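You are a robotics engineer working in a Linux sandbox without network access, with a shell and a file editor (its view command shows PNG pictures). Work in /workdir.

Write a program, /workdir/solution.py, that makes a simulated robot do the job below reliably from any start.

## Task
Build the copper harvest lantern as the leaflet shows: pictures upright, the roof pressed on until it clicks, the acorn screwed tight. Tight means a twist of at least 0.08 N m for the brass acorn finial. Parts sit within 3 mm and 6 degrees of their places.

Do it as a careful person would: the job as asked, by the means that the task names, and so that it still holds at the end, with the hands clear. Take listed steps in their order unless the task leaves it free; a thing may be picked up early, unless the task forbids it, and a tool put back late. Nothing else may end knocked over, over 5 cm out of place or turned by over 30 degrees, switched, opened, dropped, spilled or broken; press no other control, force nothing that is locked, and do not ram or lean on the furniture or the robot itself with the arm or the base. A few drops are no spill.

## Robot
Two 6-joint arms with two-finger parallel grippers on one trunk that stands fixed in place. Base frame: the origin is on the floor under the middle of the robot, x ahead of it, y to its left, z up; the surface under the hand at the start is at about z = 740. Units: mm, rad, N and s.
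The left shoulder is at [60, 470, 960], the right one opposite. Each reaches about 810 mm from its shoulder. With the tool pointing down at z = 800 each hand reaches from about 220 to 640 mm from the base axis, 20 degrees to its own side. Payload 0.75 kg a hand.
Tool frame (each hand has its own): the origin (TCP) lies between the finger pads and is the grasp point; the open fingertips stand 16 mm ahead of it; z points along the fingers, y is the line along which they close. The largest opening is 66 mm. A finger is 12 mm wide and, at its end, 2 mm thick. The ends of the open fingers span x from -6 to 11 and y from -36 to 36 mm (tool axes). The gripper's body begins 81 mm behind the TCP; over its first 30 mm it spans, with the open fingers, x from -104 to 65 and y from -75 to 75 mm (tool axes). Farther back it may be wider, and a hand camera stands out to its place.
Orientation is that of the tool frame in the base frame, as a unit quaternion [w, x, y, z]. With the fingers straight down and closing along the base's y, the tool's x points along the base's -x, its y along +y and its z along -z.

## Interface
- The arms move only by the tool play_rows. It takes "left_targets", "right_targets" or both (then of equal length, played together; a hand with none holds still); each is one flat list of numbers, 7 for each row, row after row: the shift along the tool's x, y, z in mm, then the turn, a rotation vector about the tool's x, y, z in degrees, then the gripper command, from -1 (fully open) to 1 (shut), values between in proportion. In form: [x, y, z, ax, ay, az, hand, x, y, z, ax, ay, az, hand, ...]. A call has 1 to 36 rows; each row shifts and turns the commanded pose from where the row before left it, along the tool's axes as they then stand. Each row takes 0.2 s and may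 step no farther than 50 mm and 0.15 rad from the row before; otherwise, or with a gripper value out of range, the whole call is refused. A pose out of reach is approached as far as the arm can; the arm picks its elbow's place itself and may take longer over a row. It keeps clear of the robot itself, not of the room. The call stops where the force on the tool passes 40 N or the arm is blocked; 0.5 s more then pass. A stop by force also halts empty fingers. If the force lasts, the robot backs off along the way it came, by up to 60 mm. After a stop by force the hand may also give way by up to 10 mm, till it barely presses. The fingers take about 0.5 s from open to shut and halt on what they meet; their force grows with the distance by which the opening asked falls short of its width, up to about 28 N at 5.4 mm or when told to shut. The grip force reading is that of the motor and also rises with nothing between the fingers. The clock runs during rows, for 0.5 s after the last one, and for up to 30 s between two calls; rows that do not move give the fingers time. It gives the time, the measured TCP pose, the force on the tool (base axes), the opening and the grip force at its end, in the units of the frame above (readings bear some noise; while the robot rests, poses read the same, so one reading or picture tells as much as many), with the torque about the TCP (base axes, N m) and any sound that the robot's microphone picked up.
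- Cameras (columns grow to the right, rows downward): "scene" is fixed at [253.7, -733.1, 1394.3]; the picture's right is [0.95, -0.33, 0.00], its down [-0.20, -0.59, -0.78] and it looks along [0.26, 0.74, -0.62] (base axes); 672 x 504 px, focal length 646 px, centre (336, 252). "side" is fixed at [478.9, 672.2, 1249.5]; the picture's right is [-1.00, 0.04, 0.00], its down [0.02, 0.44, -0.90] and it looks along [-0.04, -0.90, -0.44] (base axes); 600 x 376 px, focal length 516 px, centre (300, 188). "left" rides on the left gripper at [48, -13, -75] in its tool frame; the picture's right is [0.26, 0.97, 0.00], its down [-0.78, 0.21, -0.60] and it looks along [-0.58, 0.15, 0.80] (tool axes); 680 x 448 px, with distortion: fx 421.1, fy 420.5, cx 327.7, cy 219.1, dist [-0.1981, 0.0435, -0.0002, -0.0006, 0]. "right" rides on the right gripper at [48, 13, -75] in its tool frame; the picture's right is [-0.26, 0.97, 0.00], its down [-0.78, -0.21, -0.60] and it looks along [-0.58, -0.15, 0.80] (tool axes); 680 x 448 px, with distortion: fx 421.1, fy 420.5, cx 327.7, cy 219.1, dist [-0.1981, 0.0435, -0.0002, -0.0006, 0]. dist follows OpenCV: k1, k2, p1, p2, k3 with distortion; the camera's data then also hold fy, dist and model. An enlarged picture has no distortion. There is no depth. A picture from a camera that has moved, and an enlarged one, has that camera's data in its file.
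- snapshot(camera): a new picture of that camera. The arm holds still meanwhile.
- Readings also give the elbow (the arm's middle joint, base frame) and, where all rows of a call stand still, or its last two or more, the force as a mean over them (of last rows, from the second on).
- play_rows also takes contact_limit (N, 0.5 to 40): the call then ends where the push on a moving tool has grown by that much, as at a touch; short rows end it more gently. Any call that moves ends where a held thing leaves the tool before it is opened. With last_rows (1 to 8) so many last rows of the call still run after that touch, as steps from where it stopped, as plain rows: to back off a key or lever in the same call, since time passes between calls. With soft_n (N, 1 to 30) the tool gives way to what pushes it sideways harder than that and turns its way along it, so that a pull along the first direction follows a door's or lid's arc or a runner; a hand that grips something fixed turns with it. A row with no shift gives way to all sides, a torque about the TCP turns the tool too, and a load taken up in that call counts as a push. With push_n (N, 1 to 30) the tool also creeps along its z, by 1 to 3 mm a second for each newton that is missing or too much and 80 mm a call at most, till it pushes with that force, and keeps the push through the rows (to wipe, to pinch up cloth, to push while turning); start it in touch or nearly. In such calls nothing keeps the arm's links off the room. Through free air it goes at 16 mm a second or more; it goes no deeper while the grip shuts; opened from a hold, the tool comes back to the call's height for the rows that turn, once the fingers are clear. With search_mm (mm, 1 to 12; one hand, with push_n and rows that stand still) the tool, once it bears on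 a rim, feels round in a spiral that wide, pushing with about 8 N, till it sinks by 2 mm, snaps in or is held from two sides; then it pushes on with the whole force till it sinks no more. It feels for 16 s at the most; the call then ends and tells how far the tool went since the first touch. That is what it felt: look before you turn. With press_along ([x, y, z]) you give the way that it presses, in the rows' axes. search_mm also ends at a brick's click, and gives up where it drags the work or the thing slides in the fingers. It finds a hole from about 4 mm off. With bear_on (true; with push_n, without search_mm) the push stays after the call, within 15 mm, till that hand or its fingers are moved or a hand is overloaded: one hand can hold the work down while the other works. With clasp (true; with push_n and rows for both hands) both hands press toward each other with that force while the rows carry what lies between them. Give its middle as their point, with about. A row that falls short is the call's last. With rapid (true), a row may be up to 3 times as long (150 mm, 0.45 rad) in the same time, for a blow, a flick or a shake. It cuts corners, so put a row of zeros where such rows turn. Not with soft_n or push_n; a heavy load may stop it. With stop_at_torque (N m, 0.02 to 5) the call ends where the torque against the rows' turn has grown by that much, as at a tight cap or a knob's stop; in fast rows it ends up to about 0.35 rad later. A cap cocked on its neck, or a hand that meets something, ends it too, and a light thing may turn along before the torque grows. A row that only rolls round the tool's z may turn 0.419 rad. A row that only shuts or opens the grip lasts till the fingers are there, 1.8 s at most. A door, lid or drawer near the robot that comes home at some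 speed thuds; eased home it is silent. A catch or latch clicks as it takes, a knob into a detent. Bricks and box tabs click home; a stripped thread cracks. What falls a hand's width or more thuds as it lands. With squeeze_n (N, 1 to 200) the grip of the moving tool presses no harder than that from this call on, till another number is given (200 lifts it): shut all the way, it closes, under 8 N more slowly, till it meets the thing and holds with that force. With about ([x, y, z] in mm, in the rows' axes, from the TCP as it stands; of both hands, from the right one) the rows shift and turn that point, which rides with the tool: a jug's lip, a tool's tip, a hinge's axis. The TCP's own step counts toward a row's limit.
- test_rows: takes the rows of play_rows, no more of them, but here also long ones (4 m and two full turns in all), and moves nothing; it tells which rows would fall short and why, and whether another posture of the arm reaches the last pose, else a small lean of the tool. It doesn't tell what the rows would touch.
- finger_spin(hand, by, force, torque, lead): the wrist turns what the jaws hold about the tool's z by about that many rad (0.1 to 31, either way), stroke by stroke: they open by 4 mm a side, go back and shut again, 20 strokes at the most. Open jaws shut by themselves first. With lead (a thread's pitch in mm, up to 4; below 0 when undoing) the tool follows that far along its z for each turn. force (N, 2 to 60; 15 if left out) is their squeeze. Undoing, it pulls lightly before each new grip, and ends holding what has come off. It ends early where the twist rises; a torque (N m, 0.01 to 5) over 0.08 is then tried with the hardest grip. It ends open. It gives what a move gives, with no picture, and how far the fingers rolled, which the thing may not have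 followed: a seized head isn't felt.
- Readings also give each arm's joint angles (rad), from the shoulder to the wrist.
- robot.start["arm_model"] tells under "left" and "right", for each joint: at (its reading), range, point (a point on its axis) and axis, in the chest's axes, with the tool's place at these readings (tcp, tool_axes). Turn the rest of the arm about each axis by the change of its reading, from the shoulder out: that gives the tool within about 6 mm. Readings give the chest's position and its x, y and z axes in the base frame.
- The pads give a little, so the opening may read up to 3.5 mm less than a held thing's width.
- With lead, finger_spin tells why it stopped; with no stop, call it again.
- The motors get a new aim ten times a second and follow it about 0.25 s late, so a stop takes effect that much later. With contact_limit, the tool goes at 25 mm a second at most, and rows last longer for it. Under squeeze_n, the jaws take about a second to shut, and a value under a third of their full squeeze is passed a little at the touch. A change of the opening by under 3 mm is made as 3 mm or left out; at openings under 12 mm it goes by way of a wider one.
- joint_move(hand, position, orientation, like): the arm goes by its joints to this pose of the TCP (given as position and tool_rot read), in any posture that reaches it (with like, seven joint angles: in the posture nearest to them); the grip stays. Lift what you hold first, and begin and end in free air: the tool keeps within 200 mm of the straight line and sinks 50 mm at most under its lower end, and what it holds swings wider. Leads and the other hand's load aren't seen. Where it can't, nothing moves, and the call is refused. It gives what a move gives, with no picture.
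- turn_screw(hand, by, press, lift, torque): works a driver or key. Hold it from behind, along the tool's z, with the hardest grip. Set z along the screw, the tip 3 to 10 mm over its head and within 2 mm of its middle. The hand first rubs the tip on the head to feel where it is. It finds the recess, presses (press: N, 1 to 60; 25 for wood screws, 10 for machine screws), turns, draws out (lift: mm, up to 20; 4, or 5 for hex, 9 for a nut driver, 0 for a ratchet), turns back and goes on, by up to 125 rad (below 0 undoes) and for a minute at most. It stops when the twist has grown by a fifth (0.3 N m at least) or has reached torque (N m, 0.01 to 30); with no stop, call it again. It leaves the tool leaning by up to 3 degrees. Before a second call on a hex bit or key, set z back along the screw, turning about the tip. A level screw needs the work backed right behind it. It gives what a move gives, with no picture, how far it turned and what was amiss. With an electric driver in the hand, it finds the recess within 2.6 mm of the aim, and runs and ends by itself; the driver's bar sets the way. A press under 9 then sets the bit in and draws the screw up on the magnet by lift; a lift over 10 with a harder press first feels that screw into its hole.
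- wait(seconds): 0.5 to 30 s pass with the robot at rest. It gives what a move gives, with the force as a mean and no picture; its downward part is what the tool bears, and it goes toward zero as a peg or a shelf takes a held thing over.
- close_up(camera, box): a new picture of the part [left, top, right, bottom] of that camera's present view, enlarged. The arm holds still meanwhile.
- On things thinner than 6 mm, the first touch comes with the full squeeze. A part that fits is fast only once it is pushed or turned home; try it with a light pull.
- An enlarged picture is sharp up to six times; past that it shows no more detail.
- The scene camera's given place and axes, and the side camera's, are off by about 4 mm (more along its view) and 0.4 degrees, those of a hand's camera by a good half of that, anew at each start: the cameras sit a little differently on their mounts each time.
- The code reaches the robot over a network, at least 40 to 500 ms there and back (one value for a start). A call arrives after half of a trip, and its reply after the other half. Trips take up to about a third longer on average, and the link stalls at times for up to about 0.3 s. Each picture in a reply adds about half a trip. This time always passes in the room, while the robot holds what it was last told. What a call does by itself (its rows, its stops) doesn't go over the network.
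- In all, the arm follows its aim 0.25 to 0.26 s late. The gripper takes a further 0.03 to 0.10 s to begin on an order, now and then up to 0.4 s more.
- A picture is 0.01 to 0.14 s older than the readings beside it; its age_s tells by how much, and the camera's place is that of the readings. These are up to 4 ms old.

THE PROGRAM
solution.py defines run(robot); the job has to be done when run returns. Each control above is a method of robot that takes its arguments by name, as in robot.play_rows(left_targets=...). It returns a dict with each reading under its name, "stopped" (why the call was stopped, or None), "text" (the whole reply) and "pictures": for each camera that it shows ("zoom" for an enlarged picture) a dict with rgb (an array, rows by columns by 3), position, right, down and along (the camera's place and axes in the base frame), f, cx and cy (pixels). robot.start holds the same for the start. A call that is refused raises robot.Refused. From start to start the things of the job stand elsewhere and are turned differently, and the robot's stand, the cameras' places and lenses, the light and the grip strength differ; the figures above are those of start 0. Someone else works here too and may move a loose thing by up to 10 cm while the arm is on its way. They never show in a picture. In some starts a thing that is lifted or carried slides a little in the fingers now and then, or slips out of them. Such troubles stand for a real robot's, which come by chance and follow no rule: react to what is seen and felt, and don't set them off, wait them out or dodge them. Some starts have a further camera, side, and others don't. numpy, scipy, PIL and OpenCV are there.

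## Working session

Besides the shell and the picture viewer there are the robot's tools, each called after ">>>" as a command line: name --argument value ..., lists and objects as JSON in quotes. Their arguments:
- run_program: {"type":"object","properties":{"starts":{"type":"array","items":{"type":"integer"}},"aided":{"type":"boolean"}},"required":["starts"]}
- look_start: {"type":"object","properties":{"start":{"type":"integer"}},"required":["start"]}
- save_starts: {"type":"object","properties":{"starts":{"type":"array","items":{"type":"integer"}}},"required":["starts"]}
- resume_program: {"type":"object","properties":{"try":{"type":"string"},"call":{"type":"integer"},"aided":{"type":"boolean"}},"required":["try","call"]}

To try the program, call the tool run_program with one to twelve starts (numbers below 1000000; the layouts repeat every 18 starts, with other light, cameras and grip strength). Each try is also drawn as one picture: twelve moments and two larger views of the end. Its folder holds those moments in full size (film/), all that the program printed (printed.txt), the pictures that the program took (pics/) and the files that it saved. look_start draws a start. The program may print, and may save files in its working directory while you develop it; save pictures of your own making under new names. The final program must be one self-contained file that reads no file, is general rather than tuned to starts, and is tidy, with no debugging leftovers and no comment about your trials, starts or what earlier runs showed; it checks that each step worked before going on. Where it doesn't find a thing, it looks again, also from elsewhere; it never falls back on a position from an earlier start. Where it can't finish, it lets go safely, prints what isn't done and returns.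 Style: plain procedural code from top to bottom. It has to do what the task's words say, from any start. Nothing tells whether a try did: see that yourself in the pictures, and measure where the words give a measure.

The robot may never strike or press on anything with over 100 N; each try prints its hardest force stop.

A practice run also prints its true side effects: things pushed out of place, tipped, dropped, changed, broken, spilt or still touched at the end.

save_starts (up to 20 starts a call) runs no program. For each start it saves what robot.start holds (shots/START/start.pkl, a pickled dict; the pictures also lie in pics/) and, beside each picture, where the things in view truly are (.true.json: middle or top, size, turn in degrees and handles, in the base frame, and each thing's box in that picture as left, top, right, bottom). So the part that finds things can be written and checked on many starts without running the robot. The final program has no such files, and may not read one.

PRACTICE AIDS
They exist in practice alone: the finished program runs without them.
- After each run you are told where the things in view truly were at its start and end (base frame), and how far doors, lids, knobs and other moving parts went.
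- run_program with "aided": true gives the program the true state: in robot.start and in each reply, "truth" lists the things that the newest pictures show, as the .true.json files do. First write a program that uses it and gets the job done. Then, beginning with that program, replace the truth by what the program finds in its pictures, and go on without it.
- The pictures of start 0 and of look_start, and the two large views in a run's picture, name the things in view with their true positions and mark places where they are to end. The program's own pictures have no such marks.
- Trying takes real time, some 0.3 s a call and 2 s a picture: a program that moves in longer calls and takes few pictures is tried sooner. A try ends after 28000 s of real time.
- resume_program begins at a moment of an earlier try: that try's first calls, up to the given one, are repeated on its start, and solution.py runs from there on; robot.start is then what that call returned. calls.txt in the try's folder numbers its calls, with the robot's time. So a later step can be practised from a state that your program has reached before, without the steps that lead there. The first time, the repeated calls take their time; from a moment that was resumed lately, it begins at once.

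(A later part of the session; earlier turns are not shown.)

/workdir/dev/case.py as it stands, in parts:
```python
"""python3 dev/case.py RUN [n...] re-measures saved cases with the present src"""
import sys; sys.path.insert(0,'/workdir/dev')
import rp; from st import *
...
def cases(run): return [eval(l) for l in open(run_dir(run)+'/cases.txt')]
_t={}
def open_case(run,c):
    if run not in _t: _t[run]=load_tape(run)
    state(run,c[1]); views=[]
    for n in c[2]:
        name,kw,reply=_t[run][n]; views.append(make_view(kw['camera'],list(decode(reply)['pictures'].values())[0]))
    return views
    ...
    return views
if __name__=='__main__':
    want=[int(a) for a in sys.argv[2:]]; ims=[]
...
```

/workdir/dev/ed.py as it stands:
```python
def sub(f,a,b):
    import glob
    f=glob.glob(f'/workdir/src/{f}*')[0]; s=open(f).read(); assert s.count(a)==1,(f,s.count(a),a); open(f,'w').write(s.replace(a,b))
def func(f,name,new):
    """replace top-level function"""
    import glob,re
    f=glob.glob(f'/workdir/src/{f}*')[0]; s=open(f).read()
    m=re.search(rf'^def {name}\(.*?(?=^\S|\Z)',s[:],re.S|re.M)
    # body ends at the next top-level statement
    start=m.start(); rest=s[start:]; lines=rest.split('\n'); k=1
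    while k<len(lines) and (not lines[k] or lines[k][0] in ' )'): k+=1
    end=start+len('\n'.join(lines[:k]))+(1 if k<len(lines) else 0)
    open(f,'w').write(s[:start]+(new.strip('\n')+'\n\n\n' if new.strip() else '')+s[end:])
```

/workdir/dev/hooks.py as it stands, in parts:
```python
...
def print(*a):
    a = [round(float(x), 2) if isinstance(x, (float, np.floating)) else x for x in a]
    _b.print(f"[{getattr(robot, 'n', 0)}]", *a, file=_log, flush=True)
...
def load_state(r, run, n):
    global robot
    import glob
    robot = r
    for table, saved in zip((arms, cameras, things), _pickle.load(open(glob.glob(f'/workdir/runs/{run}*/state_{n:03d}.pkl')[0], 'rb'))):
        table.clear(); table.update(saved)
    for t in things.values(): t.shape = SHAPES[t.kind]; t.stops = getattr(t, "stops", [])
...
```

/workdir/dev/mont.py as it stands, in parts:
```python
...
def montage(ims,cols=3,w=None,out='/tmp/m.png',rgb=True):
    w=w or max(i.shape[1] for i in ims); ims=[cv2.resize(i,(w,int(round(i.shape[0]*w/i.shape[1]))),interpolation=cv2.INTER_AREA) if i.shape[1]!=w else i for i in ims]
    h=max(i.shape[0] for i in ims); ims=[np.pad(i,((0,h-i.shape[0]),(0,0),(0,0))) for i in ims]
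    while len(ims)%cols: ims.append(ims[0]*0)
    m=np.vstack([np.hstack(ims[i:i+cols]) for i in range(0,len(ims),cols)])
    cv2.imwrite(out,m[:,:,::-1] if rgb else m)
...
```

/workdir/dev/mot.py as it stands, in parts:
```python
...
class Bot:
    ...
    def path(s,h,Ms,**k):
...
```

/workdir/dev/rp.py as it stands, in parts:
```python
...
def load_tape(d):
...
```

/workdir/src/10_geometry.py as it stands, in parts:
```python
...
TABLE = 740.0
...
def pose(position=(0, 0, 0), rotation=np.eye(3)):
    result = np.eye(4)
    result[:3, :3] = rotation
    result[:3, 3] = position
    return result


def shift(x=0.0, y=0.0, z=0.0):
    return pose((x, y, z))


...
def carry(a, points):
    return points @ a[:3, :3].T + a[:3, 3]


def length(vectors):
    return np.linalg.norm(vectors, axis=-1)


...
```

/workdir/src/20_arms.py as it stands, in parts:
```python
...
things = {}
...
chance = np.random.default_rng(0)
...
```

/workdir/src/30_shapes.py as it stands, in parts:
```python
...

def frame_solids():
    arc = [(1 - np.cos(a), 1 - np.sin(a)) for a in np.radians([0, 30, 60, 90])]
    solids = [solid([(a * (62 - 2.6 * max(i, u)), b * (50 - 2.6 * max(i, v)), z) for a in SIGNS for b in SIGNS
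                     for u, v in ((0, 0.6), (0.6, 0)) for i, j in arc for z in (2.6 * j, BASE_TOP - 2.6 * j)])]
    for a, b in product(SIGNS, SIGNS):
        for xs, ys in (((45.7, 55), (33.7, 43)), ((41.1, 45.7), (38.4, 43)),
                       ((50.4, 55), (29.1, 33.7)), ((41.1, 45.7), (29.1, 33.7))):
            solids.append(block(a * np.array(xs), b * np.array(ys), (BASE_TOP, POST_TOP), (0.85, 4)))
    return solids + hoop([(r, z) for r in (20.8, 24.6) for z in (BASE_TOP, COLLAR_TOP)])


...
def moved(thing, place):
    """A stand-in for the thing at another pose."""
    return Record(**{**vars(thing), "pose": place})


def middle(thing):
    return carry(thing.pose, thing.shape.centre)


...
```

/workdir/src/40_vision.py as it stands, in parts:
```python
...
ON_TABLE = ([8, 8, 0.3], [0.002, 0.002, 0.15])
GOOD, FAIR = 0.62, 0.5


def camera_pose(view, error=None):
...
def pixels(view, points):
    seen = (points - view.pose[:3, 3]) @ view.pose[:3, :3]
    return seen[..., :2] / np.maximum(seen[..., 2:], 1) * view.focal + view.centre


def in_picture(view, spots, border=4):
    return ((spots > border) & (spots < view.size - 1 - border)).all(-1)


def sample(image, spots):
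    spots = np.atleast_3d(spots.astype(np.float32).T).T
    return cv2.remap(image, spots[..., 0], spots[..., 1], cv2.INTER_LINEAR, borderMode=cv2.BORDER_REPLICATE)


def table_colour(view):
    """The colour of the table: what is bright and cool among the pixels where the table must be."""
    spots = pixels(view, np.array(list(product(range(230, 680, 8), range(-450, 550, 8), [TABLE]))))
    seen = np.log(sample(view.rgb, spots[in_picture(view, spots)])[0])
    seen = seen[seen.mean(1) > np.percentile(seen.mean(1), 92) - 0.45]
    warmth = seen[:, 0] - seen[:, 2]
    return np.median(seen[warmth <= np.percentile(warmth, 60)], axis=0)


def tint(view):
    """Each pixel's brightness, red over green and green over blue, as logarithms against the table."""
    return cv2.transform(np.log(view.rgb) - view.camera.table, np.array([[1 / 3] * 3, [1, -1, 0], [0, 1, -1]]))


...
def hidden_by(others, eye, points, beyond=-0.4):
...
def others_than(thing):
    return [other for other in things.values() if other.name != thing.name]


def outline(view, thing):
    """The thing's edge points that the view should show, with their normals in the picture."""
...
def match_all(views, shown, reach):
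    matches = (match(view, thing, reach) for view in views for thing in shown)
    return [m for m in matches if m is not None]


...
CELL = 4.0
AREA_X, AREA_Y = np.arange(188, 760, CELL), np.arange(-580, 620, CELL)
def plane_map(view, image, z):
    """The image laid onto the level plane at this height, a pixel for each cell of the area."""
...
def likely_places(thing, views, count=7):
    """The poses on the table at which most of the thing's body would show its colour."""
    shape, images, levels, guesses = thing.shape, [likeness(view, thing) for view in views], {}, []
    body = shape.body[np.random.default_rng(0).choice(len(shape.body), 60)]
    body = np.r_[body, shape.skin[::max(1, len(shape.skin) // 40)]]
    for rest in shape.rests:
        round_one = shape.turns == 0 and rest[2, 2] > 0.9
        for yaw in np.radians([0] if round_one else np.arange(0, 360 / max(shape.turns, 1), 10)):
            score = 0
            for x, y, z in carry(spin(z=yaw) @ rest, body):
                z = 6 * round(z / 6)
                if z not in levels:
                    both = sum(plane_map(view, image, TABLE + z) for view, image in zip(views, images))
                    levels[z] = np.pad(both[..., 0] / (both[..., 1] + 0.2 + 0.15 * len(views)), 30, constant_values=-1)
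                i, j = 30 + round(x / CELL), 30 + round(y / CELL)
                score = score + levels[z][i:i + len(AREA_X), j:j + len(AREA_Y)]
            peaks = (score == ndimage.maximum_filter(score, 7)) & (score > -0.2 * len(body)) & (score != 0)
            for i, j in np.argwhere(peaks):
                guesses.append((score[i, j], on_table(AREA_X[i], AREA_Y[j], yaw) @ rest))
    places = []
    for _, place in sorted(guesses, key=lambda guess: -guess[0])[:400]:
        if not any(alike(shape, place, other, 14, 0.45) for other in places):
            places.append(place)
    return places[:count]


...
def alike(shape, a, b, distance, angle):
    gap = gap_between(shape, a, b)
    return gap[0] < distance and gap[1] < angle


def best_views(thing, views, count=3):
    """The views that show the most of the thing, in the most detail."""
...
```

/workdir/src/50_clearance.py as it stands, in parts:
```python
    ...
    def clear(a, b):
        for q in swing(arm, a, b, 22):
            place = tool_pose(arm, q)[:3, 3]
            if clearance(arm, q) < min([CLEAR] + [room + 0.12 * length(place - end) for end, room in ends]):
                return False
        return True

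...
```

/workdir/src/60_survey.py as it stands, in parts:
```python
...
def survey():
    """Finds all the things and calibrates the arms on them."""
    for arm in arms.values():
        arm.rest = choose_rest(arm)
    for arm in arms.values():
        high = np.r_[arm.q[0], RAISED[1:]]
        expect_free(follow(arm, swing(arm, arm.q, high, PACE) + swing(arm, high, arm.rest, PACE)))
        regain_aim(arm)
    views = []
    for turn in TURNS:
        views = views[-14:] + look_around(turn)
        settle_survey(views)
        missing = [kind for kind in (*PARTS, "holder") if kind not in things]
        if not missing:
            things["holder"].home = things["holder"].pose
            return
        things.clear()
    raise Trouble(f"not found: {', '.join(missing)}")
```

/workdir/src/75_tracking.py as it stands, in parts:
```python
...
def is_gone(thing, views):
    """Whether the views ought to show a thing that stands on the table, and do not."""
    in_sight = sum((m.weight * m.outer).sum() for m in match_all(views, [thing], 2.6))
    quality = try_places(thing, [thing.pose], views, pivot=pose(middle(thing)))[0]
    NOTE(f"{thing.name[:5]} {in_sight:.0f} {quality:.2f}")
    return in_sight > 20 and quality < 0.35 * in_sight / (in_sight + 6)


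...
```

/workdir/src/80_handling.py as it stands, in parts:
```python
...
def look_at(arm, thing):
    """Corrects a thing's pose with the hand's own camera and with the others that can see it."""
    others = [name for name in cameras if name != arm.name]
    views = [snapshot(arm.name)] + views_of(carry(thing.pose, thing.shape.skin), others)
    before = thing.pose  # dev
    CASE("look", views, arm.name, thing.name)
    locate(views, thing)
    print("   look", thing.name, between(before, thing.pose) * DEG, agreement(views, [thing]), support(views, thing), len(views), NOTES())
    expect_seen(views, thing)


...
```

>>> run_program --starts '[0,1,2,3,4,5,6,7,8,11,12,14]'

```text
start 0: the program ran to its end; ended at 284 s after 130 calls; force stops 0; side effects: none; picture: runs/036_start0/film.png
truly, at the start (base frame, mm): copper lantern frame middle [433.0, -64.0, 804.0], turned -108.0 degrees; slim flameless candle middle [303.0, -191.0, 787.0], turned 74.0 degrees; red berry ring middle [483.0, 68.0, 746.0], turned 41.0 degrees; wide pumpkin pane middle [543.0, -274.0, 803.0], turned -110.0 degrees; wide pumpkin pane middle [471.0, -248.0, 803.0], turned -110.0 degrees; narrow leaf pane middle [507.0, -261.0, 803.0], turned -110.0 degrees; narrow leaf pane middle [436.0, -234.0, 803.0], turned -110.0 degrees; copper lantern roof middle [625.0, 83.0, 772.0], turned -98.0 degrees; brass acorn finial middle [638.0, -207.0, 752.0], turned 47.0 degrees; pane holder middle [491.0, -255.0, 752.0], turned -110.0 degrees
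truly, at the end (base frame, mm): copper lantern frame middle [304.0, -37.0, 804.0], turned -109.0 degrees; slim flameless candle middle [511.0, -257.0, 877.0], turned 63.0 degrees; red berry ring middle [449.0, -174.0, 761.0], turned -94.0 degrees; wide pumpkin pane middle [549.0, -276.0, 803.0], turned -110.0 degrees; wide pumpkin pane middle [471.0, -248.0, 803.0], turned -110.0 degrees; narrow leaf pane middle [505.0, -260.0, 803.0], turned -110.0 degrees; narrow leaf pane middle [440.0, -236.0, 803.0], turned -110.0 degrees; copper lantern roof middle [625.0, 83.0, 772.0], turned -98.0 degrees; brass acorn finial middle [638.0, -207.0, 752.0], turned 47.0 degrees

start 1: the program ran to its end; ended at 337 s after 138 calls; force stops 0; side effects: none; picture: runs/036_start1/film.png
truly, at the start (base frame, mm): copper lantern frame middle [458.0, 52.0, 804.0], turned -42.0 degrees; slim flameless candle middle [276.0, 93.0, 787.0], turned -42.0 degrees; red berry ring middle [551.0, 213.0, 746.0], turned 6.0 degrees; wide pumpkin pane middle [588.0, -102.0, 803.0], turned -81.0 degrees; wide pumpkin pane middle [513.0, -113.0, 803.0], turned -81.0 degrees; narrow leaf pane middle [550.0, -107.0, 803.0], turned -81.0 degrees; narrow leaf pane middle [475.0, -119.0, 803.0], turned -81.0 degrees; copper lantern roof middle [536.0, 405.0, 772.0], turned -162.0 degrees; brass acorn finial middle [579.0, 22.0, 752.0], turned 39.0 degrees
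truly, at the end (base frame, mm): copper lantern frame middle [303.0, -16.0, 804.0], turned -41.0 degrees; slim flameless candle middle [331.0, 2.0, 861.0], turned -16.0 degrees; red berry ring middle [642.0, -38.0, 746.0], turned -58.0 degrees; wide pumpkin pane middle [588.0, -102.0, 803.0], turned -81.0 degrees; wide pumpkin pane middle [513.0, -113.0, 803.0], turned -81.0 degrees; narrow leaf pane middle [550.0, -107.0, 803.0], turned -81.0 degrees; narrow leaf pane middle [475.0, -119.0, 803.0], turned -81.0 degrees; copper lantern roof middle [536.0, 405.0, 772.0], turned -162.0 degrees; brass acorn finial middle [579.0, 22.0, 752.0], turned 39.0 degrees

start 2: the program ran to its end; ended at 646 s after 298 calls; force stops 0; side effects: none; picture: runs/036_start2/film.png
truly, at the start (base frame, mm): copper lantern frame middle [476.0, 32.0, 804.0], turned 67.0 degrees; slim flameless candle middle [333.0, 217.0, 787.0], turned -83.0 degrees; red berry ring middle [333.0, -15.0, 746.0], turned -74.0 degrees; wide pumpkin pane middle [471.0, -141.0, 803.0], turned -97.0 degrees; wide pumpkin pane middle [396.0, -133.0, 803.0], turned -97.0 degrees; narrow leaf pane middle [433.0, -137.0, 803.0], turned -97.0 degrees; narrow leaf pane middle [358.0, -128.0, 803.0], turned -97.0 degrees; copper lantern roof middle [485.0, 267.0, 772.0], turned 151.0 degrees; brass acorn finial middle [574.0, -119.0, 752.0], turned 55.0 degrees; pane holder middle [417.0, -135.0, 752.0], turned -97.0 degrees
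truly, at the end (base frame, mm): copper lantern frame middle [282.0, -18.0, 804.0], turned 69.0 degrees; slim flameless candle middle [282.0, -19.0, 803.0], turned -138.0 degrees; red berry ring middle [252.0, -161.0, 746.0], turned -36.0 degrees; wide pumpkin pane middle [471.0, -141.0, 803.0], turned -97.0 degrees; wide pumpkin pane middle [396.0, -133.0, 803.0], turned -97.0 degrees; narrow leaf pane middle [433.0, -137.0, 803.0], turned -97.0 degrees; narrow leaf pane middle [358.0, -128.0, 803.0], turned -97.0 degrees; copper lantern roof middle [485.0, 267.0, 772.0], turned 151.0 degrees; brass acorn finial middle [292.0, -151.0, 752.0], turned 3.0 degrees

start 3: the program ran to its end; ended at 392 s after 194 calls; force stops 0; side effects: none; picture: runs/036_start3/film.png
truly, at the start (base frame, mm): copper lantern frame middle [329.0, 78.0, 804.0], turned 114.0 degrees; slim flameless candle middle [545.0, -132.0, 787.0], turned 30.0 degrees; red berry ring middle [403.0, -146.0, 746.0], turned -143.0 degrees; wide pumpkin pane middle [606.0, -299.0, 803.0], turned -99.0 degrees; wide pumpkin pane middle [531.0, -288.0, 803.0], turned -99.0 degrees; narrow leaf pane middle [568.0, -293.0, 803.0], turned -99.0 degrees; narrow leaf pane middle [493.0, -282.0, 803.0], turned -99.0 degrees; copper lantern roof middle [556.0, 107.0, 772.0], turned -75.0 degrees; brass acorn finial middle [464.0, -45.0, 752.0], turned -86.0 degrees
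truly, at the end (base frame, mm): copper lantern frame middle [284.0, -26.0, 804.0], turned 115.0 degrees; slim flameless candle middle [284.0, -26.0, 803.0], turned 102.0 degrees; red berry ring middle [389.0, 61.0, 746.0], turned 28.0 degrees; wide pumpkin pane middle [606.0, -299.0, 803.0], turned -99.0 degrees; wide pumpkin pane middle [531.0, -288.0, 803.0], turned -99.0 degrees; narrow leaf pane middle [568.0, -293.0, 803.0], turned -99.0 degrees; narrow leaf pane middle [493.0, -282.0, 803.0], turned -99.0 degrees; copper lantern roof middle [556.0, 107.0, 772.0], turned -75.0 degrees; brass acorn finial middle [385.0, -244.0, 752.0], turned -94.0 degrees

start 4: the program ran to its end; ended at 396 s after 193 calls; force stops 0; side effects: none; picture: runs/036_start4/film.png
truly, at the start (base frame, mm): copper lantern frame middle [586.0, -120.0, 804.0], turned 34.0 degrees; slim flameless candle middle [446.0, -115.0, 787.0], turned -41.0 degrees; red berry ring middle [356.0, 189.0, 746.0], turned -36.0 degrees; wide pumpkin pane middle [579.0, -284.0, 803.0], turned -74.0 degrees; wide pumpkin pane middle [506.0, -304.0, 803.0], turned -74.0 degrees; narrow leaf pane middle [542.0, -294.0, 803.0], turned -74.0 degrees; narrow leaf pane middle [469.0, -315.0, 803.0], turned -74.0 degrees; copper lantern roof middle [541.0, 175.0, 772.0], turned 152.0 degrees; brass acorn finial middle [418.0, 7.0, 752.0], turned -177.0 degrees; pane holder middle [526.0, -299.0, 752.0], turned -74.0 degrees
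truly, at the end (base frame, mm): copper lantern frame middle [285.0, -42.0, 804.0], turned 33.0 degrees; slim flameless candle middle [629.0, -227.0, 768.0], turned -3.0 degrees; red berry ring middle [473.0, 289.0, 746.0], turned -27.0 degrees; wide pumpkin pane middle [577.0, -284.0, 803.0], turned -74.0 degrees; wide pumpkin pane middle [506.0, -304.0, 803.0], turned -74.0 degrees; narrow leaf pane middle [542.0, -294.0, 803.0], turned -74.0 degrees; narrow leaf pane middle [469.0, -315.0, 803.0], turned -74.0 degrees; copper lantern roof middle [541.0, 175.0, 772.0], turned 152.0 degrees; brass acorn finial middle [438.0, -44.0, 758.0], turned -98.0 degrees

start 5: the program ran to its end; ended at 366 s after 140 calls; force stops 0; side effects: none; picture: runs/036_start5/film.png
truly, at the start (base frame, mm): copper lantern frame middle [407.0, 41.0, 804.0], turned -132.0 degrees; slim flameless candle middle [601.0, -100.0, 787.0], turned 83.0 degrees; red berry ring middle [374.0, 259.0, 746.0], turned -169.0 degrees; wide pumpkin pane middle [448.0, -189.0, 803.0], turned -115.0 degrees; wide pumpkin pane middle [379.0, -157.0, 803.0], turned -115.0 degrees; narrow leaf pane middle [413.0, -173.0, 803.0], turned -115.0 degrees; narrow leaf pane middle [344.0, -141.0, 803.0], turned -115.0 degrees; copper lantern roof middle [608.0, 277.0, 772.0], turned 67.0 degrees; brass acorn finial middle [576.0, 42.0, 752.0], turned -139.0 degrees; pane holder middle [398.0, -166.0, 752.0], turned -115.0 degrees
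truly, at the end (base frame, mm): copper lantern frame middle [298.0, -16.0, 804.0], turned -131.0 degrees; slim flameless candle middle [206.0, -66.0, 760.0], turned 15.0 degrees; red berry ring middle [419.0, 200.0, 746.0], turned -177.0 degrees; wide pumpkin pane middle [448.0, -189.0, 803.0], turned -115.0 degrees; wide pumpkin pane middle [377.0, -156.0, 803.0], turned -115.0 degrees; narrow leaf pane middle [419.0, -175.0, 803.0], turned -115.0 degrees; narrow leaf pane middle [345.0, -141.0, 803.0], turned -115.0 degrees; copper lantern roof middle [608.0, 277.0, 772.0], turned 67.0 degrees; brass acorn finial middle [409.0, -132.0, 776.0], turned 116.0 degrees

start 6: the program ran to its end; ended at 446 s after 190 calls; force stops 0; side effects: none; picture: runs/036_start6/film.png
truly, at the start (base frame, mm): copper lantern frame middle [501.0, 47.0, 804.0], turned -84.0 degrees; slim flameless candle middle [566.0, -207.0, 787.0], turned 51.0 degrees; red berry ring middle [495.0, 190.0, 746.0], turned -21.0 degrees; wide pumpkin pane middle [457.0, -183.0, 803.0], turned -77.0 degrees; wide pumpkin pane middle [383.0, -200.0, 803.0], turned -77.0 degrees; narrow leaf pane middle [420.0, -192.0, 803.0], turned -77.0 degrees; narrow leaf pane middle [346.0, -209.0, 803.0], turned -77.0 degrees; copper lantern roof middle [360.0, 67.0, 772.0], turned 82.0 degrees; brass acorn finial middle [430.0, -75.0, 752.0], turned -124.0 degrees; pane holder middle [403.0, -196.0, 752.0], turned -77.0 degrees
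truly, at the end (base frame, mm): copper lantern frame middle [281.0, -27.0, 804.0], turned -82.0 degrees; slim flameless candle middle [380.0, -34.0, 760.0], turned 56.0 degrees; red berry ring middle [357.0, -190.0, 793.0], turned -66.0 degrees; wide pumpkin pane middle [457.0, -183.0, 803.0], turned -77.0 degrees; wide pumpkin pane middle [387.0, -199.0, 803.0], turned -77.0 degrees; narrow leaf pane middle [420.0, -192.0, 803.0], turned -77.0 degrees; narrow leaf pane middle [345.0, -209.0, 803.0], turned -77.0 degrees; copper lantern roof middle [347.0, 250.0, 772.0], turned -31.0 degrees; brass acorn finial middle [278.0, 169.0, 752.0], turned 40.0 degrees

start 7: the program ran to its end; ended at 337 s after 149 calls; force stops 0; side effects: hl candle on the floor; picture: runs/036_start7/film.png
truly, at the start (base frame, mm): copper lantern frame middle [331.0, 145.0, 804.0], turned 14.0 degrees; slim flameless candle middle [593.0, 433.0, 787.0], turned 77.0 degrees; red berry ring middle [382.0, 301.0, 746.0], turned -141.0 degrees; wide pumpkin pane middle [531.0, -104.0, 803.0], turned -124.0 degrees; wide pumpkin pane middle [468.0, -61.0, 803.0], turned -124.0 degrees; narrow leaf pane middle [499.0, -82.0, 803.0], turned -124.0 degrees; narrow leaf pane middle [437.0, -39.0, 803.0], turned -124.0 degrees; copper lantern roof middle [554.0, 260.0, 772.0], turned -117.0 degrees; brass acorn finial middle [597.0, 118.0, 752.0], turned -15.0 degrees; pane holder middle [485.0, -73.0, 752.0], turned -124.0 degrees
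truly, at the end (base frame, mm): copper lantern frame middle [287.0, -7.0, 804.0], turned 15.0 degrees; slim flameless candle middle [251.0, -447.0, 20.0], turned 148.0 degrees; red berry ring middle [380.0, -104.0, 746.0], turned 149.0 degrees; wide pumpkin pane middle [536.0, -107.0, 803.0], turned -124.0 degrees; wide pumpkin pane middle [468.0, -61.0, 803.0], turned -124.0 degrees; narrow leaf pane middle [498.0, -80.0, 803.0], turned -124.0 degrees; narrow leaf pane middle [442.0, -42.0, 803.0], turned -124.0 degrees; copper lantern roof middle [559.0, 260.0, 772.0], turned -116.0 degrees; brass acorn finial middle [358.0, 248.0, 752.0], turned -9.0 degrees

start 8: the program ran to its end; ended at 451 s after 244 calls; force stops 0; side effects: none; picture: runs/036_start8/film.png
truly, at the start (base frame, mm): copper lantern frame middle [641.0, 336.0, 804.0], turned 30.0 degrees; slim flameless candle middle [640.0, -31.0, 787.0], turned 99.0 degrees; red berry ring middle [454.0, 206.0, 746.0], turned -143.0 degrees; wide pumpkin pane middle [533.0, -150.0, 803.0], turned -92.0 degrees; wide pumpkin pane middle [457.0, -148.0, 803.0], turned -92.0 degrees; narrow leaf pane middle [495.0, -149.0, 803.0], turned -92.0 degrees; narrow leaf pane middle [419.0, -147.0, 803.0], turned -92.0 degrees; copper lantern roof middle [382.0, 51.0, 772.0], turned -4.0 degrees; brass acorn finial middle [371.0, 248.0, 752.0], turned 92.0 degrees
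truly, at the end (base frame, mm): copper lantern frame middle [302.0, -16.0, 804.0], turned 31.0 degrees; slim flameless candle middle [302.0, -16.0, 803.0], turned -90.0 degrees; red berry ring middle [302.0, -7.0, 825.0], turned -51.0 degrees; wide pumpkin pane middle [533.0, -150.0, 803.0], turned -92.0 degrees; wide pumpkin pane middle [457.0, -148.0, 803.0], turned -92.0 degrees; narrow leaf pane middle [495.0, -149.0, 803.0], turned -92.0 degrees; narrow leaf pane middle [419.0, -147.0, 803.0], turned -92.0 degrees; copper lantern roof middle [415.0, 427.0, 772.0], turned -105.0 degrees; brass acorn finial middle [432.0, 567.0, 752.0], turned 20.0 degrees

start 11: the program ran to its end; ended at 385 s after 177 calls; force stops 0; side effects: none; picture: runs/036_start11/film.png
truly, at the start (base frame, mm): copper lantern frame middle [417.0, 94.0, 804.0], turned -7.0 degrees; slim flameless candle middle [439.0, 196.0, 787.0], turned -61.0 degrees; red berry ring middle [552.0, 71.0, 746.0], turned 139.0 degrees; wide pumpkin pane middle [563.0, -113.0, 803.0], turned -93.0 degrees; wide pumpkin pane middle [487.0, -109.0, 803.0], turned -93.0 degrees; narrow leaf pane middle [525.0, -111.0, 803.0], turned -93.0 degrees; narrow leaf pane middle [449.0, -106.0, 803.0], turned -93.0 degrees; copper lantern roof middle [615.0, 299.0, 772.0], turned -79.0 degrees; brass acorn finial middle [306.0, 149.0, 752.0], turned 177.0 degrees; pane holder middle [508.0, -110.0, 752.0], turned -93.0 degrees
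truly, at the end (base frame, mm): copper lantern frame middle [297.0, -22.0, 804.0], turned -6.0 degrees; slim flameless candle middle [298.0, -23.0, 803.0], turned 112.0 degrees; red berry ring middle [418.0, -106.0, 761.0], turned 89.0 degrees; wide pumpkin pane middle [563.0, -113.0, 803.0], turned -93.0 degrees; wide pumpkin pane middle [487.0, -109.0, 803.0], turned -93.0 degrees; narrow leaf pane middle [525.0, -111.0, 803.0], turned -93.0 degrees; narrow leaf pane middle [454.0, -107.0, 803.0], turned -93.0 degrees; copper lantern roof middle [615.0, 299.0, 772.0], turned -79.0 degrees; brass acorn finial middle [373.0, -142.0, 752.0], turned 74.0 degrees

start 12: the program ran to its end; ended at 438 s after 228 calls; force stops 0; side effects: none; picture: runs/036_start12/film.png
truly, at the start (base frame, mm): copper lantern frame middle [252.0, 204.0, 804.0], turned -33.0 degrees; slim flameless candle middle [456.0, 231.0, 787.0], turned -135.0 degrees; red berry ring middle [601.0, 304.0, 746.0], turned 2.0 degrees; wide pumpkin pane middle [448.0, 12.0, 803.0], turned -93.0 degrees; wide pumpkin pane middle [372.0, 15.0, 803.0], turned -93.0 degrees; narrow leaf pane middle [410.0, 13.0, 803.0], turned -93.0 degrees; narrow leaf pane middle [334.0, 17.0, 803.0], turned -93.0 degrees; copper lantern roof middle [369.0, 450.0, 772.0], turned -173.0 degrees; brass acorn finial middle [596.0, 72.0, 752.0], turned 97.0 degrees; pane holder middle [393.0, 14.0, 752.0], turned -93.0 degrees
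truly, at the end (base frame, mm): copper lantern frame middle [293.0, 200.0, 804.0], turned -33.0 degrees; slim flameless candle middle [294.0, 199.0, 803.0], turned 133.0 degrees; red berry ring middle [250.0, 357.0, 746.0], turned 76.0 degrees; wide pumpkin pane middle [448.0, 12.0, 803.0], turned -93.0 degrees; wide pumpkin pane middle [372.0, 15.0, 803.0], turned -93.0 degrees; narrow leaf pane middle [410.0, 13.0, 803.0], turned -93.0 degrees; narrow leaf pane middle [334.0, 17.0, 803.0], turned -93.0 degrees; copper lantern roof middle [369.0, 453.0, 772.0], turned -174.0 degrees; brass acorn finial middle [359.0, 332.0, 752.0], turned 11.0 degrees

start 14: the program ran to its end; ended at 356 s after 152 calls; force stops 0; side effects: none; picture: runs/036_start14/film.png
truly, at the start (base frame, mm): copper lantern frame middle [313.0, -72.0, 804.0], turned 141.0 degrees; slim flameless candle middle [633.0, 304.0, 787.0], turned -134.0 degrees; red berry ring middle [492.0, 293.0, 746.0], turned 152.0 degrees; wide pumpkin pane middle [558.0, -236.0, 803.0], turned -119.0 degrees; wide pumpkin pane middle [492.0, -200.0, 803.0], turned -119.0 degrees; narrow leaf pane middle [525.0, -218.0, 803.0], turned -119.0 degrees; narrow leaf pane middle [458.0, -181.0, 803.0], turned -119.0 degrees; copper lantern roof middle [514.0, 91.0, 772.0], turned -142.0 degrees; brass acorn finial middle [407.0, 154.0, 752.0], turned -147.0 degrees
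truly, at the end (base frame, mm): copper lantern frame middle [297.0, -35.0, 804.0], turned 141.0 degrees; slim flameless candle middle [394.0, -176.0, 768.0], turned -115.0 degrees; red berry ring middle [256.0, -76.0, 759.0], turned -7.0 degrees; wide pumpkin pane middle [558.0, -236.0, 803.0], turned -119.0 degrees; wide pumpkin pane middle [492.0, -200.0, 803.0], turned -119.0 degrees; narrow leaf pane middle [525.0, -218.0, 803.0], turned -119.0 degrees; narrow leaf pane middle [464.0, -184.0, 803.0], turned -119.0 degrees; copper lantern roof middle [514.0, 91.0, 772.0], turned -142.0 degrees; brass acorn finial middle [345.0, 46.0, 752.0], turned 129.0 degrees
```

```bash
cd /workdir && cat > dev/drops.py <<'EOF'
import sys; sys.path.insert(0,'/workdir/dev')
from case import *
TRUE={ # run: {thing: middle}
'036_start0':dict(candle=(511,-257,877),ring=(449,-174,761)),
'036_start1':dict(candle=(331,2,861),ring=(642,-38,746)),
'036_start2':dict(ring=(252,-161,746),acorn=(292,-151,752)),
'036_start3':dict(ring=(389,61,746),acorn=(385,-244,752)),
'036_start4':dict(candle=(629,-227,768),ring=(473,289,746),acorn=(438,-44,758)),
'036_start5':dict(candle=(206,-66,760),ring=(419,200,746),acorn=(409,-132,776)),
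'036_start6':dict(candle=(380,-34,760),ring=(357,-190,793),acorn=(278,169,752)),
'036_start7':dict(candle=(251,-447,20),ring=(380,-104,746),acorn=(358,248,752)),
'036_start8':dict(ring=(302,-7,825),acorn=(432,567,752)),
'036_start11':dict(ring=(418,-106,761),acorn=(373,-142,752)),
'036_start12':dict(ring=(250,357,746),acorn=(359,332,752)),
'036_start14':dict(candle=(394,-176,768),ring=(256,-76,759),acorn=(345,46,752))}
def load(run):
    run='/workdir/runs/'+run; c=[c for c in cases(run) if c[0]=='drop'][-1]
    vs=open_case(run,c); _t.clear()
    for t in things.values(): t.stops=[]
    return vs,c[3]
from case import _t
def crop(v,p,half=70,shown=(),w=230):
    u=pixels(v,np.array(p,float)); r=half*v.focal[0]/length(np.array(p)-v.pose[:3,3]); k=w/2/r
    M=np.array([[k,0,w/2-k*u[0]],[0,k,w/2-k*u[1]]]); im=cv2.warpAffine((v.rgb-12).clip(0,255).astype(np.uint8),M,(w,w),flags=cv2.INTER_CUBIC)
    for t in shown:
        o=outline(v,t)
        for q in pixels(v,carry(t.pose,o.points))@M[:,:2].T+M[:,2]: cv2.circle(im,tuple(np.round(q*8).astype(int)),6,(0,255,0),-1,cv2.LINE_AA,3)
    return im
def show(vs,name,p,shown=(),n=2):
    t=moved(things[name],pose(np.array(p)-things[name].shape.centre)); return [crop(v,p,shown=shown) for v in best_views(t,vs,n)]
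if __name__=='__main__':
    ims=[]
    for run,T in TRUE.items():
        vs,names=load(run)
        for n,p in T.items():
            if p[2]>{'ring':748,'acorn':759,'candle':761}[n] or (n=='candle' and p[0]<210):
                a=show(vs,n,p); cv2.putText(a[0],run[9:]+n,(3,14),0,.5,(255,255,0),1); ims+=a
    montage(ims,6)
EOF
python3 dev/drops.py; grep -h -E "DROP|no drop|Trouble" runs/036_*/log.txt | cut -c1-90 | head -40
```

```text
[81] DROP ring over holder [-56.52 -82.65 134.54]
[84] no drop acorn
[99] DROP candle over holder [ -3.61  43.33 135.98]
[82] DROP ring over holder [-47.77  75.   128.36]
[85] no drop acorn
[106] DROP candle over frame [ 36.27 -32.58 140.14]
[124] DROP ring over holder [ 10.57 -77.79 133.85]
[144] DROP acorn over frame [-39.5   29.92 156.91]
[38] Trouble: the frame is not where it was.
[175] DROP ring over roof [-39.45 -33.43  85.36]
[196] DROP acorn over roof [-19.88 -43.22  99.92]
[78] DROP ring over frame [  6.03  31.06 142.49]
[102] DROP acorn over frame [  2.31  -6.33 158.64]
[119] DROP candle over holder [ 33.18 -74.41 130.9 ]
[126] Trouble: the frame is not where it was.
[248] DROP ring over frame [-56.49  10.94 140.78]
[267] DROP acorn over frame [ 19.84 -42.32 156.24]
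[139] DROP ring over frame [ 11.23 -42.95 142.29]
[161] DROP acorn over frame [  7.11  -1.99 155.59]
[113] DROP ring over roof [ 63.23 -44.09  85.56]
[135] Trouble a move was stopped: stopped in row 5 (right hand): the held thing left the t
[162] DROP candle over holder [-36.81  59.37 133.07]
[68] Trouble the ring is not where it was
[87] DROP acorn over holder [-17.59   1.09 152.53]
[108] DROP candle over frame [-60.03  57.52 144.16]
[115] DROP ring over holder [-17.54 -23.33 133.46]
[137] DROP acorn over frame [ 75.6    1.21 156.51]
[158] DROP candle over frame [-23.41  20.85 140.69]
[76] DROP ring over holder [ 32.36 -46.18 135.46]
[99] DROP acorn over roof [-38.28  50.77  99.09]
[117] DROP candle over holder [ 39.57  47.14 136.16]
[194] DROP ring over frame [  4.75   5.92 141.75]
[213] DROP acorn over roof [-28.74 -14.67  97.47]
```

View /tmp/m.png

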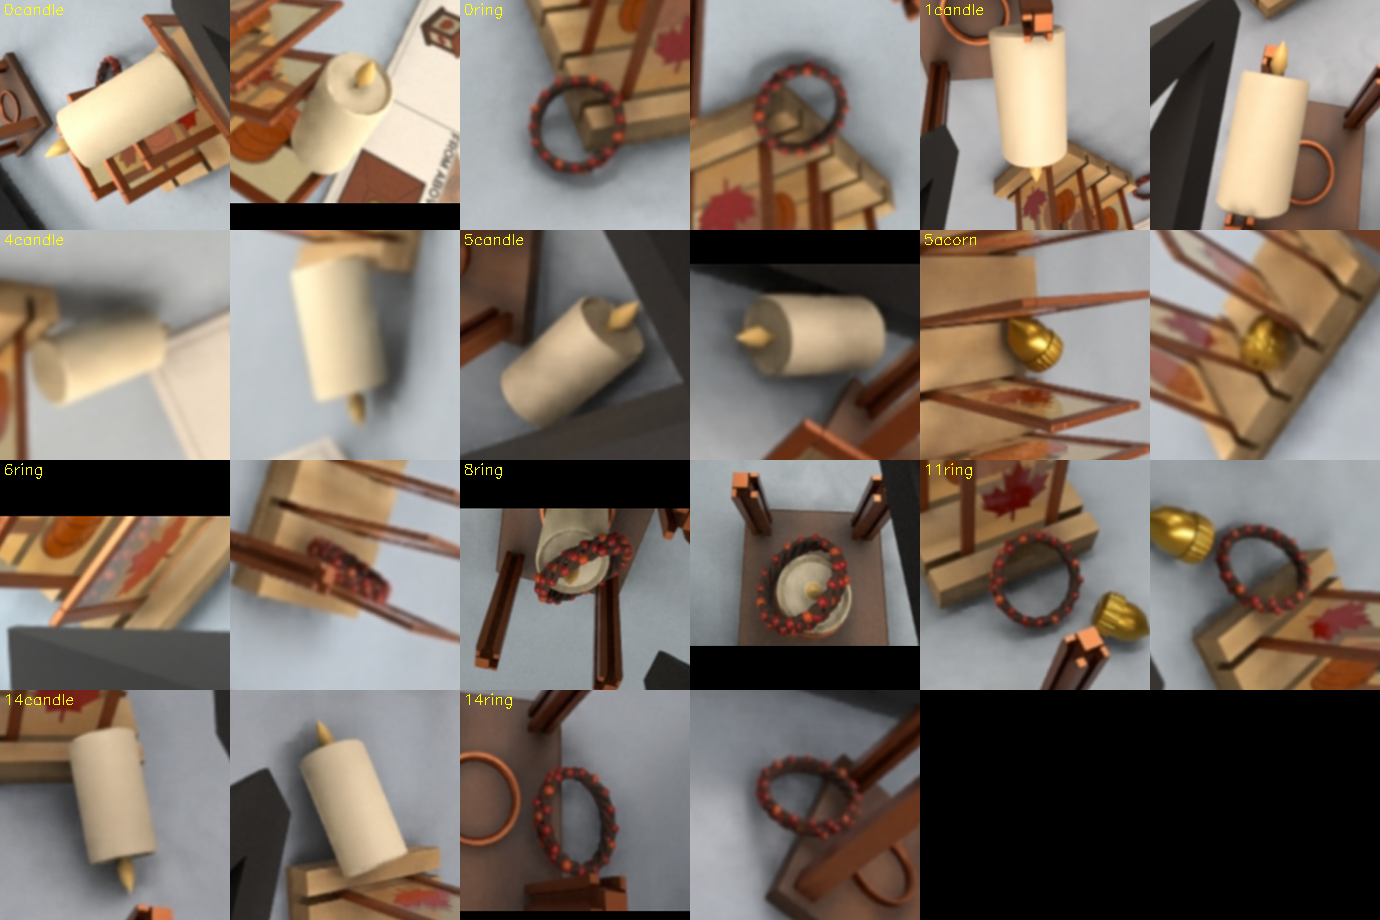

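```bash
cd /workdir && cat > src/45_lodged.py <<'EOF'
# ---------------------------------------------------------------- finding what has fallen onto other things

LEVELS = np.arange(TABLE, TABLE + 175, CELL)
PALETTE_FROM, PALETTE_STEP, PALETTE_SIZE = np.array([-2.4, -0.3, -0.3]), np.array([0.15, 0.06, 0.06]), (22, 32, 32)


def palette_cells(colours):
    cells = np.clip((colours - PALETTE_FROM) / PALETTE_STEP, 0, np.array(PALETTE_SIZE) - 1)
    return tuple(np.moveaxis(cells.astype(int), -1, 0))


def colours_at(views, points, others):
    """The colours that the views show at those of the points that the other things do not hide."""
    return np.vstack([sample(tint(view), pixels(view, points))[0, in_sight(view, points, others)] for view in views])


def some_body_points(shape, count):
    return shape.body[np.random.default_rng(0).choice(len(shape.body), count)]


def learn_colours(views):
    """Notes for each thing how far each colour speaks for it (0 to 1), and not for the table or another thing."""
    def palette(points, others):
        counts = np.zeros(PALETTE_SIZE)
        np.add.at(counts, palette_cells(colours_at(views, points, others)), 1)
        return ndimage.gaussian_filter(counts / (1 + counts.sum()), 1)

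    palettes = {name: palette(carry(thing.pose, some_body_points(thing.shape, 600)), others_than(thing))
                for name, thing in things.items()}
    palettes["table"] = 3 * palette(TABLE_POINTS[::5], things.values())
    for name, thing in things.items():
        rival = np.max([counts for other, counts in palettes.items() if other != name], axis=0)
        thing.palette = (palettes[name] / (palettes[name] + rival + 1e-4)).astype(np.float32)


def own_colour(views, thing):
    """How far the colours within a thing's outline speak for it (0 to 1)."""
    colours = colours_at(views, carry(thing.pose, some_body_points(thing.shape, 200)), others_than(thing))
    return thing.palette[palette_cells(colours)].sum() / (len(colours) + 10)


def depth_map(view, others):
    """For each pixel, how far the line of sight is free of the robot and of these things."""
    points = np.vstack([carry(other.pose, other.shape.body) for other in others])
    points = points[in_picture(view, pixels(view, points))]
    depths = 2000 * (1 - view.robot)
    np.minimum.at(depths, tuple(pixels(view, points).astype(int).T[::-1]), length(points - view.pose[:3, 3]))
    return cv2.erode(depths, np.ones((3, 3)))


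def colour_field(thing, views):
    """For each cell of the space over the table, how far the views that see it speak for the thing."""
    others = [other for other in others_than(thing) if not other.astray]
    votes, voters = np.zeros((2, len(AREA_X), len(AREA_Y), len(LEVELS)), np.float32)
    for view in views:
        x, y, z = view.pose[:3, 3]
        image = np.dstack([thing.palette[palette_cells(tint(view))], depth_map(view, others)])
        ground = np.hypot(AREA_X[:, None] - x, AREA_Y - y)
        for k, level in enumerate(LEVELS):
            laid = plane_map(view, image, level)
            seen = laid[..., 1] > np.hypot(ground, level - z)
            votes[..., k] += seen * laid[..., 0]
            voters[..., k] += seen
    return votes / (voters + 2)


def likely_lodgings(thing, views, count=6, tries=800):
    """The poses, at any height and slant, at which most of a round thing's body would show its colours."""
    shape, field, corner = thing.shape, colour_field(thing, views), np.array([AREA_X[0], AREA_Y[0], TABLE])
    body = some_body_points(shape, 80) - shape.centre

    def scores(centres, turns):
        points = centres[:, None] + body @ turns.transpose(0, 2, 1)
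        return ndimage.map_coordinates(field, ((points - corner) / CELL).T, order=1).mean(0)

    seeds = chance.choice(np.argpartition(-field.ravel(), 1500)[:1500], tries)
    turns = Rotation.from_quat(chance.normal(size=(tries, 4))).as_matrix()
    centres = corner + CELL * np.transpose(np.unravel_index(seeds, field.shape)) - turns @ body[0]
    best = scores(centres, turns)
    for spread in np.geomspace(9, 1, 70):
        new_centres = centres + chance.normal(0, spread, (tries, 3))
        new_turns = Rotation.from_rotvec(chance.normal(0, spread / 20, (tries, 3))).as_matrix() @ turns
        new = scores(new_centres, new_turns)
        better = new > best
        centres[better], turns[better], best[better] = new_centres[better], new_turns[better], new[better]
    places = []
    for k in np.argsort(-best)[:200]:
        place = pose(centres[k], turns[k]) @ pose(-shape.centre)
        if not any(alike(shape, place, other, 8, 0.4) for other in places):
            places.append(place)
    return places[:count]


EOF
cat > /tmp/e.py <<'EOF'
import sys; sys.path.insert(0,'/workdir/dev')
from ed import sub, func
sub('40','''    spots = pixels(view, np.array(list(product(range(230, 680, 8), range(-450, 550, 8), [TABLE]))))
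''','''    spots = pixels(view, TABLE_POINTS)
''')
sub('40','''GOOD, FAIR = 0.62, 0.5
''','''GOOD, FAIR = 0.62, 0.5
TABLE_POINTS = np.array(list(product(range(230, 680, 8), range(-450, 550, 8), [TABLE])))
''')
func('40','best_views','''
def in_sight(view, points, others):
    """Which points the view shows, with neither the robot nor these things in the way."""
    spots = pixels(view, points)
    return in_picture(view, spots) & (sample(view.robot, spots)[0] < 0.5) & ~hidden_by(others, view.pose[:3, 3], points)


def best_views(thing, views, count=3):
    """The views that show the most of the thing, in the most detail."""
    def merit(view):
        share = in_sight(view, points, others_than(thing)).mean()
        return share ** 2 * view.focal[0] / length(middle(thing) - view.pose[:3, 3])

    points = carry(thing.pose, thing.shape.skin[::1 + len(thing.shape.skin) // 40])
    return sorted(views, key=merit, reverse=True)[:count]
''')
sub('75','''    in_sight = sum((m.weight * m.outer).sum() for m in match_all(views, [thing], 2.6))''','''    shown = sum((m.weight * m.outer).sum() for m in match_all(views, [thing], 2.6))''')
sub('75','{in_sight:.0f}','{shown:.0f}')
sub('75','return in_sight > 20 and quality < 0.35 * in_sight / (in_sight + 6)','return shown > 20 and quality < 0.35 * shown / (shown + 6)')
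sub('40','''    body = shape.body[np.random.default_rng(0).choice(len(shape.body), 60)]
    body = np.r_[body, shape.skin[::max(1, len(shape.skin) // 40)]]
''','''    body = np.r_[some_body_points(shape, 60), shape.skin[::max(1, len(shape.skin) // 40)]]
''')
func('45','some_body_points','')
sub('30','''def frame_solids():''','''def some_body_points(shape, count):
    return shape.body[np.random.default_rng(0).choice(len(shape.body), count)]


def frame_solids():''')
sub('60','''            things["holder"].home = things["holder"].pose
''','''            things["holder"].home = things["holder"].pose
            learn_colours(views)
''')
EOF
python3 /tmp/e.py; cat > dev/lodge.py <<'EOF'
import sys; sys.path.insert(0,'/workdir/dev')
from drops import *
import drops
def palettes(run):
    f=f'/tmp/pal_{run}.pkl'
    if os.path.exists(f) and 'fresh' not in sys.argv: return pickle.load(open(f,'rb'))
    r='/workdir/runs/'+run; c=cases(r)[0]; tape=load_tape(r)
    ns=[n for n in range(1,33) if tape[n][0]=='snapshot']
    vs=open_case(r,(c[0],c[1],ns)); learn_colours(vs)
    P={n:t.palette for n,t in things.items()}; print('  survey own',{n:round(float(own_colour(best_views(t,vs),t)),2) for n,t in things.items() if n in('ring','candle','acorn')})
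    pickle.dump(P,open(f,'wb')); return P
def setup(run):
    P=palettes(run); vs,names=load(run)
    for n,p in P.items(): things[n].palette=p
    for n in TRUE[run]: things[n].astray=True; things[n].pose=shift(z=-500)@things[n].pose
    return vs
if __name__=='__main__':
    ims=[]
    for run,T in TRUE.items():
        vs=setup(run)
        for n,p in T.items():
            t=things[n]; t0=time.time(); ps=likely_lodgings(t,vs)
            print(run[9:],n,f'{time.time()-t0:.1f}s',*[f"{length(carry(q,t.shape.centre)-p):.0f}/{own_colour(best_views(moved(t,q),vs,4),moved(t,q)):.2f}" for q in ps])
            if p[2]>{'ring':748,'acorn':759,'candle':761}[n] or (n=='candle' and p[0]<210):
                a=show(vs,n,p,[moved(t,ps[0])]); cv2.putText(a[0],run[9:]+n,(3,14),0,.5,(255,255,0),1); ims+=a
    montage(ims,6)
EOF
python3 dev/lodge.py
```

```text
  survey own {'candle': 0.87, 'ring': 0.7, 'acorn': 0.84}
0 candle 1.4s 9/0.81 4/0.83 9/0.82 7/0.86 9/0.84 17/0.82
0 ring 1.4s 7/0.58 6/0.55 10/0.48 9/0.50 10/0.58 8/0.60
  survey own {'candle': 0.86, 'ring': 0.69, 'acorn': 0.86}
1 candle 1.3s 24/0.84 3/0.87 23/0.84 10/0.86
1 ring 1.3s 5/0.67 5/0.65 13/0.55 14/0.53 9/0.49 5/0.47
  survey own {'candle': 0.88, 'ring': 0.63, 'acorn': 0.88}
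2 ring 1.4s 3/0.69 4/0.64 7/0.52 9/0.46 14/0.44 11/0.41
2 acorn 1.3s 3/0.89 3/0.87 7/0.84 9/0.86 8/0.85 3/0.86
  survey own {'candle': 0.86, 'ring': 0.65, 'acorn': 0.87}
3 ring 1.4s 3/0.65 3/0.63 7/0.45 9/0.45 5/0.49 10/0.38
3 acorn 1.4s 7/0.80 2/0.83 8/0.82 9/0.81 6/0.78 10/0.78
  survey own {'candle': 0.85, 'ring': 0.68, 'acorn': 0.86}
4 candle 1.3s 17/0.88 3/0.88 15/0.88 19/0.87 19/0.89 10/0.87
4 ring 1.3s 2/0.67 2/0.64 9/0.45 11/0.33 8/0.44 5/0.49
4 acorn 1.3s 2/0.88 7/0.80 2/0.84 10/0.82 3/0.79 6/0.81
  survey own {'candle': 0.85, 'ring': 0.71, 'acorn': 0.89}
5 candle 1.3s 10/0.74 16/0.78 13/0.76 18/0.80 7/0.75 15/0.71
5 ring 1.4s 5/0.65 5/0.59 13/0.40 9/0.45 9/0.45 12/0.30
5 acorn 1.3s 5/0.81 10/0.80 10/0.82 9/0.83 5/0.84 5/0.77
  survey own {'candle': 0.82, 'ring': 0.68, 'acorn': 0.86}
6 candle 1.3s 5/0.86 13/0.87 3/0.85
6 ring 1.4s 6/0.59 4/0.53 9/0.54 11/0.49 10/0.42 10/0.46
6 acorn 1.3s 4/0.89 3/0.90 8/0.89 11/0.89 9/0.88 8/0.89
  survey own {'candle': 0.88, 'ring': 0.72, 'acorn': 0.86}
7 candle 1.4s 1359/0.71 1358/0.71 1364/0.73 1362/0.72 1361/0.72 1360/0.69
7 ring 1.5s 3/0.62 2/0.62 6/0.45 10/0.39 12/0.36 11/0.40
7 acorn 1.4s 3/0.87 6/0.86 6/0.87 8/0.84 8/0.84 7/0.83
  survey own {'candle': 0.88, 'ring': 0.57, 'acorn': 0.88}
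8 ring 1.4s 5/0.47 5/0.46 10/0.37 6/0.39 9/0.35 7/0.34
8 acorn 1.5s 10/0.80 8/0.78 9/0.77 5/0.77 11/0.77 6/0.79
  survey own {'candle': 0.85, 'ring': 0.68, 'acorn': 0.89}
11 ring 1.3s 4/0.58 5/0.60 10/0.46 8/0.41 5/0.54 13/0.42
11 acorn 1.3s 5/0.85 8/0.82 9/0.82 5/0.86 9/0.86 5/0.83
  survey own {'candle': 0.87, 'ring': 0.74, 'acorn': 0.89}
12 ring 1.3s 2/0.62 4/0.61 11/0.41 178/0.23 12/0.43 20/0.36
12 acorn 1.3s 2/0.81 3/0.82 8/0.81 2/0.81 8/0.79 9/0.79
  survey own {'candle': 0.85, 'ring': 0.69, 'acorn': 0.86}
14 candle 1.3s 17/0.90 10/0.87 8/0.90
14 ring 1.3s 9/0.70 7/0.69 12/0.57
14 acorn 1.3s 7/0.84 9/0.85 10/0.87 11/0.83 12/0.84 10/0.85
```

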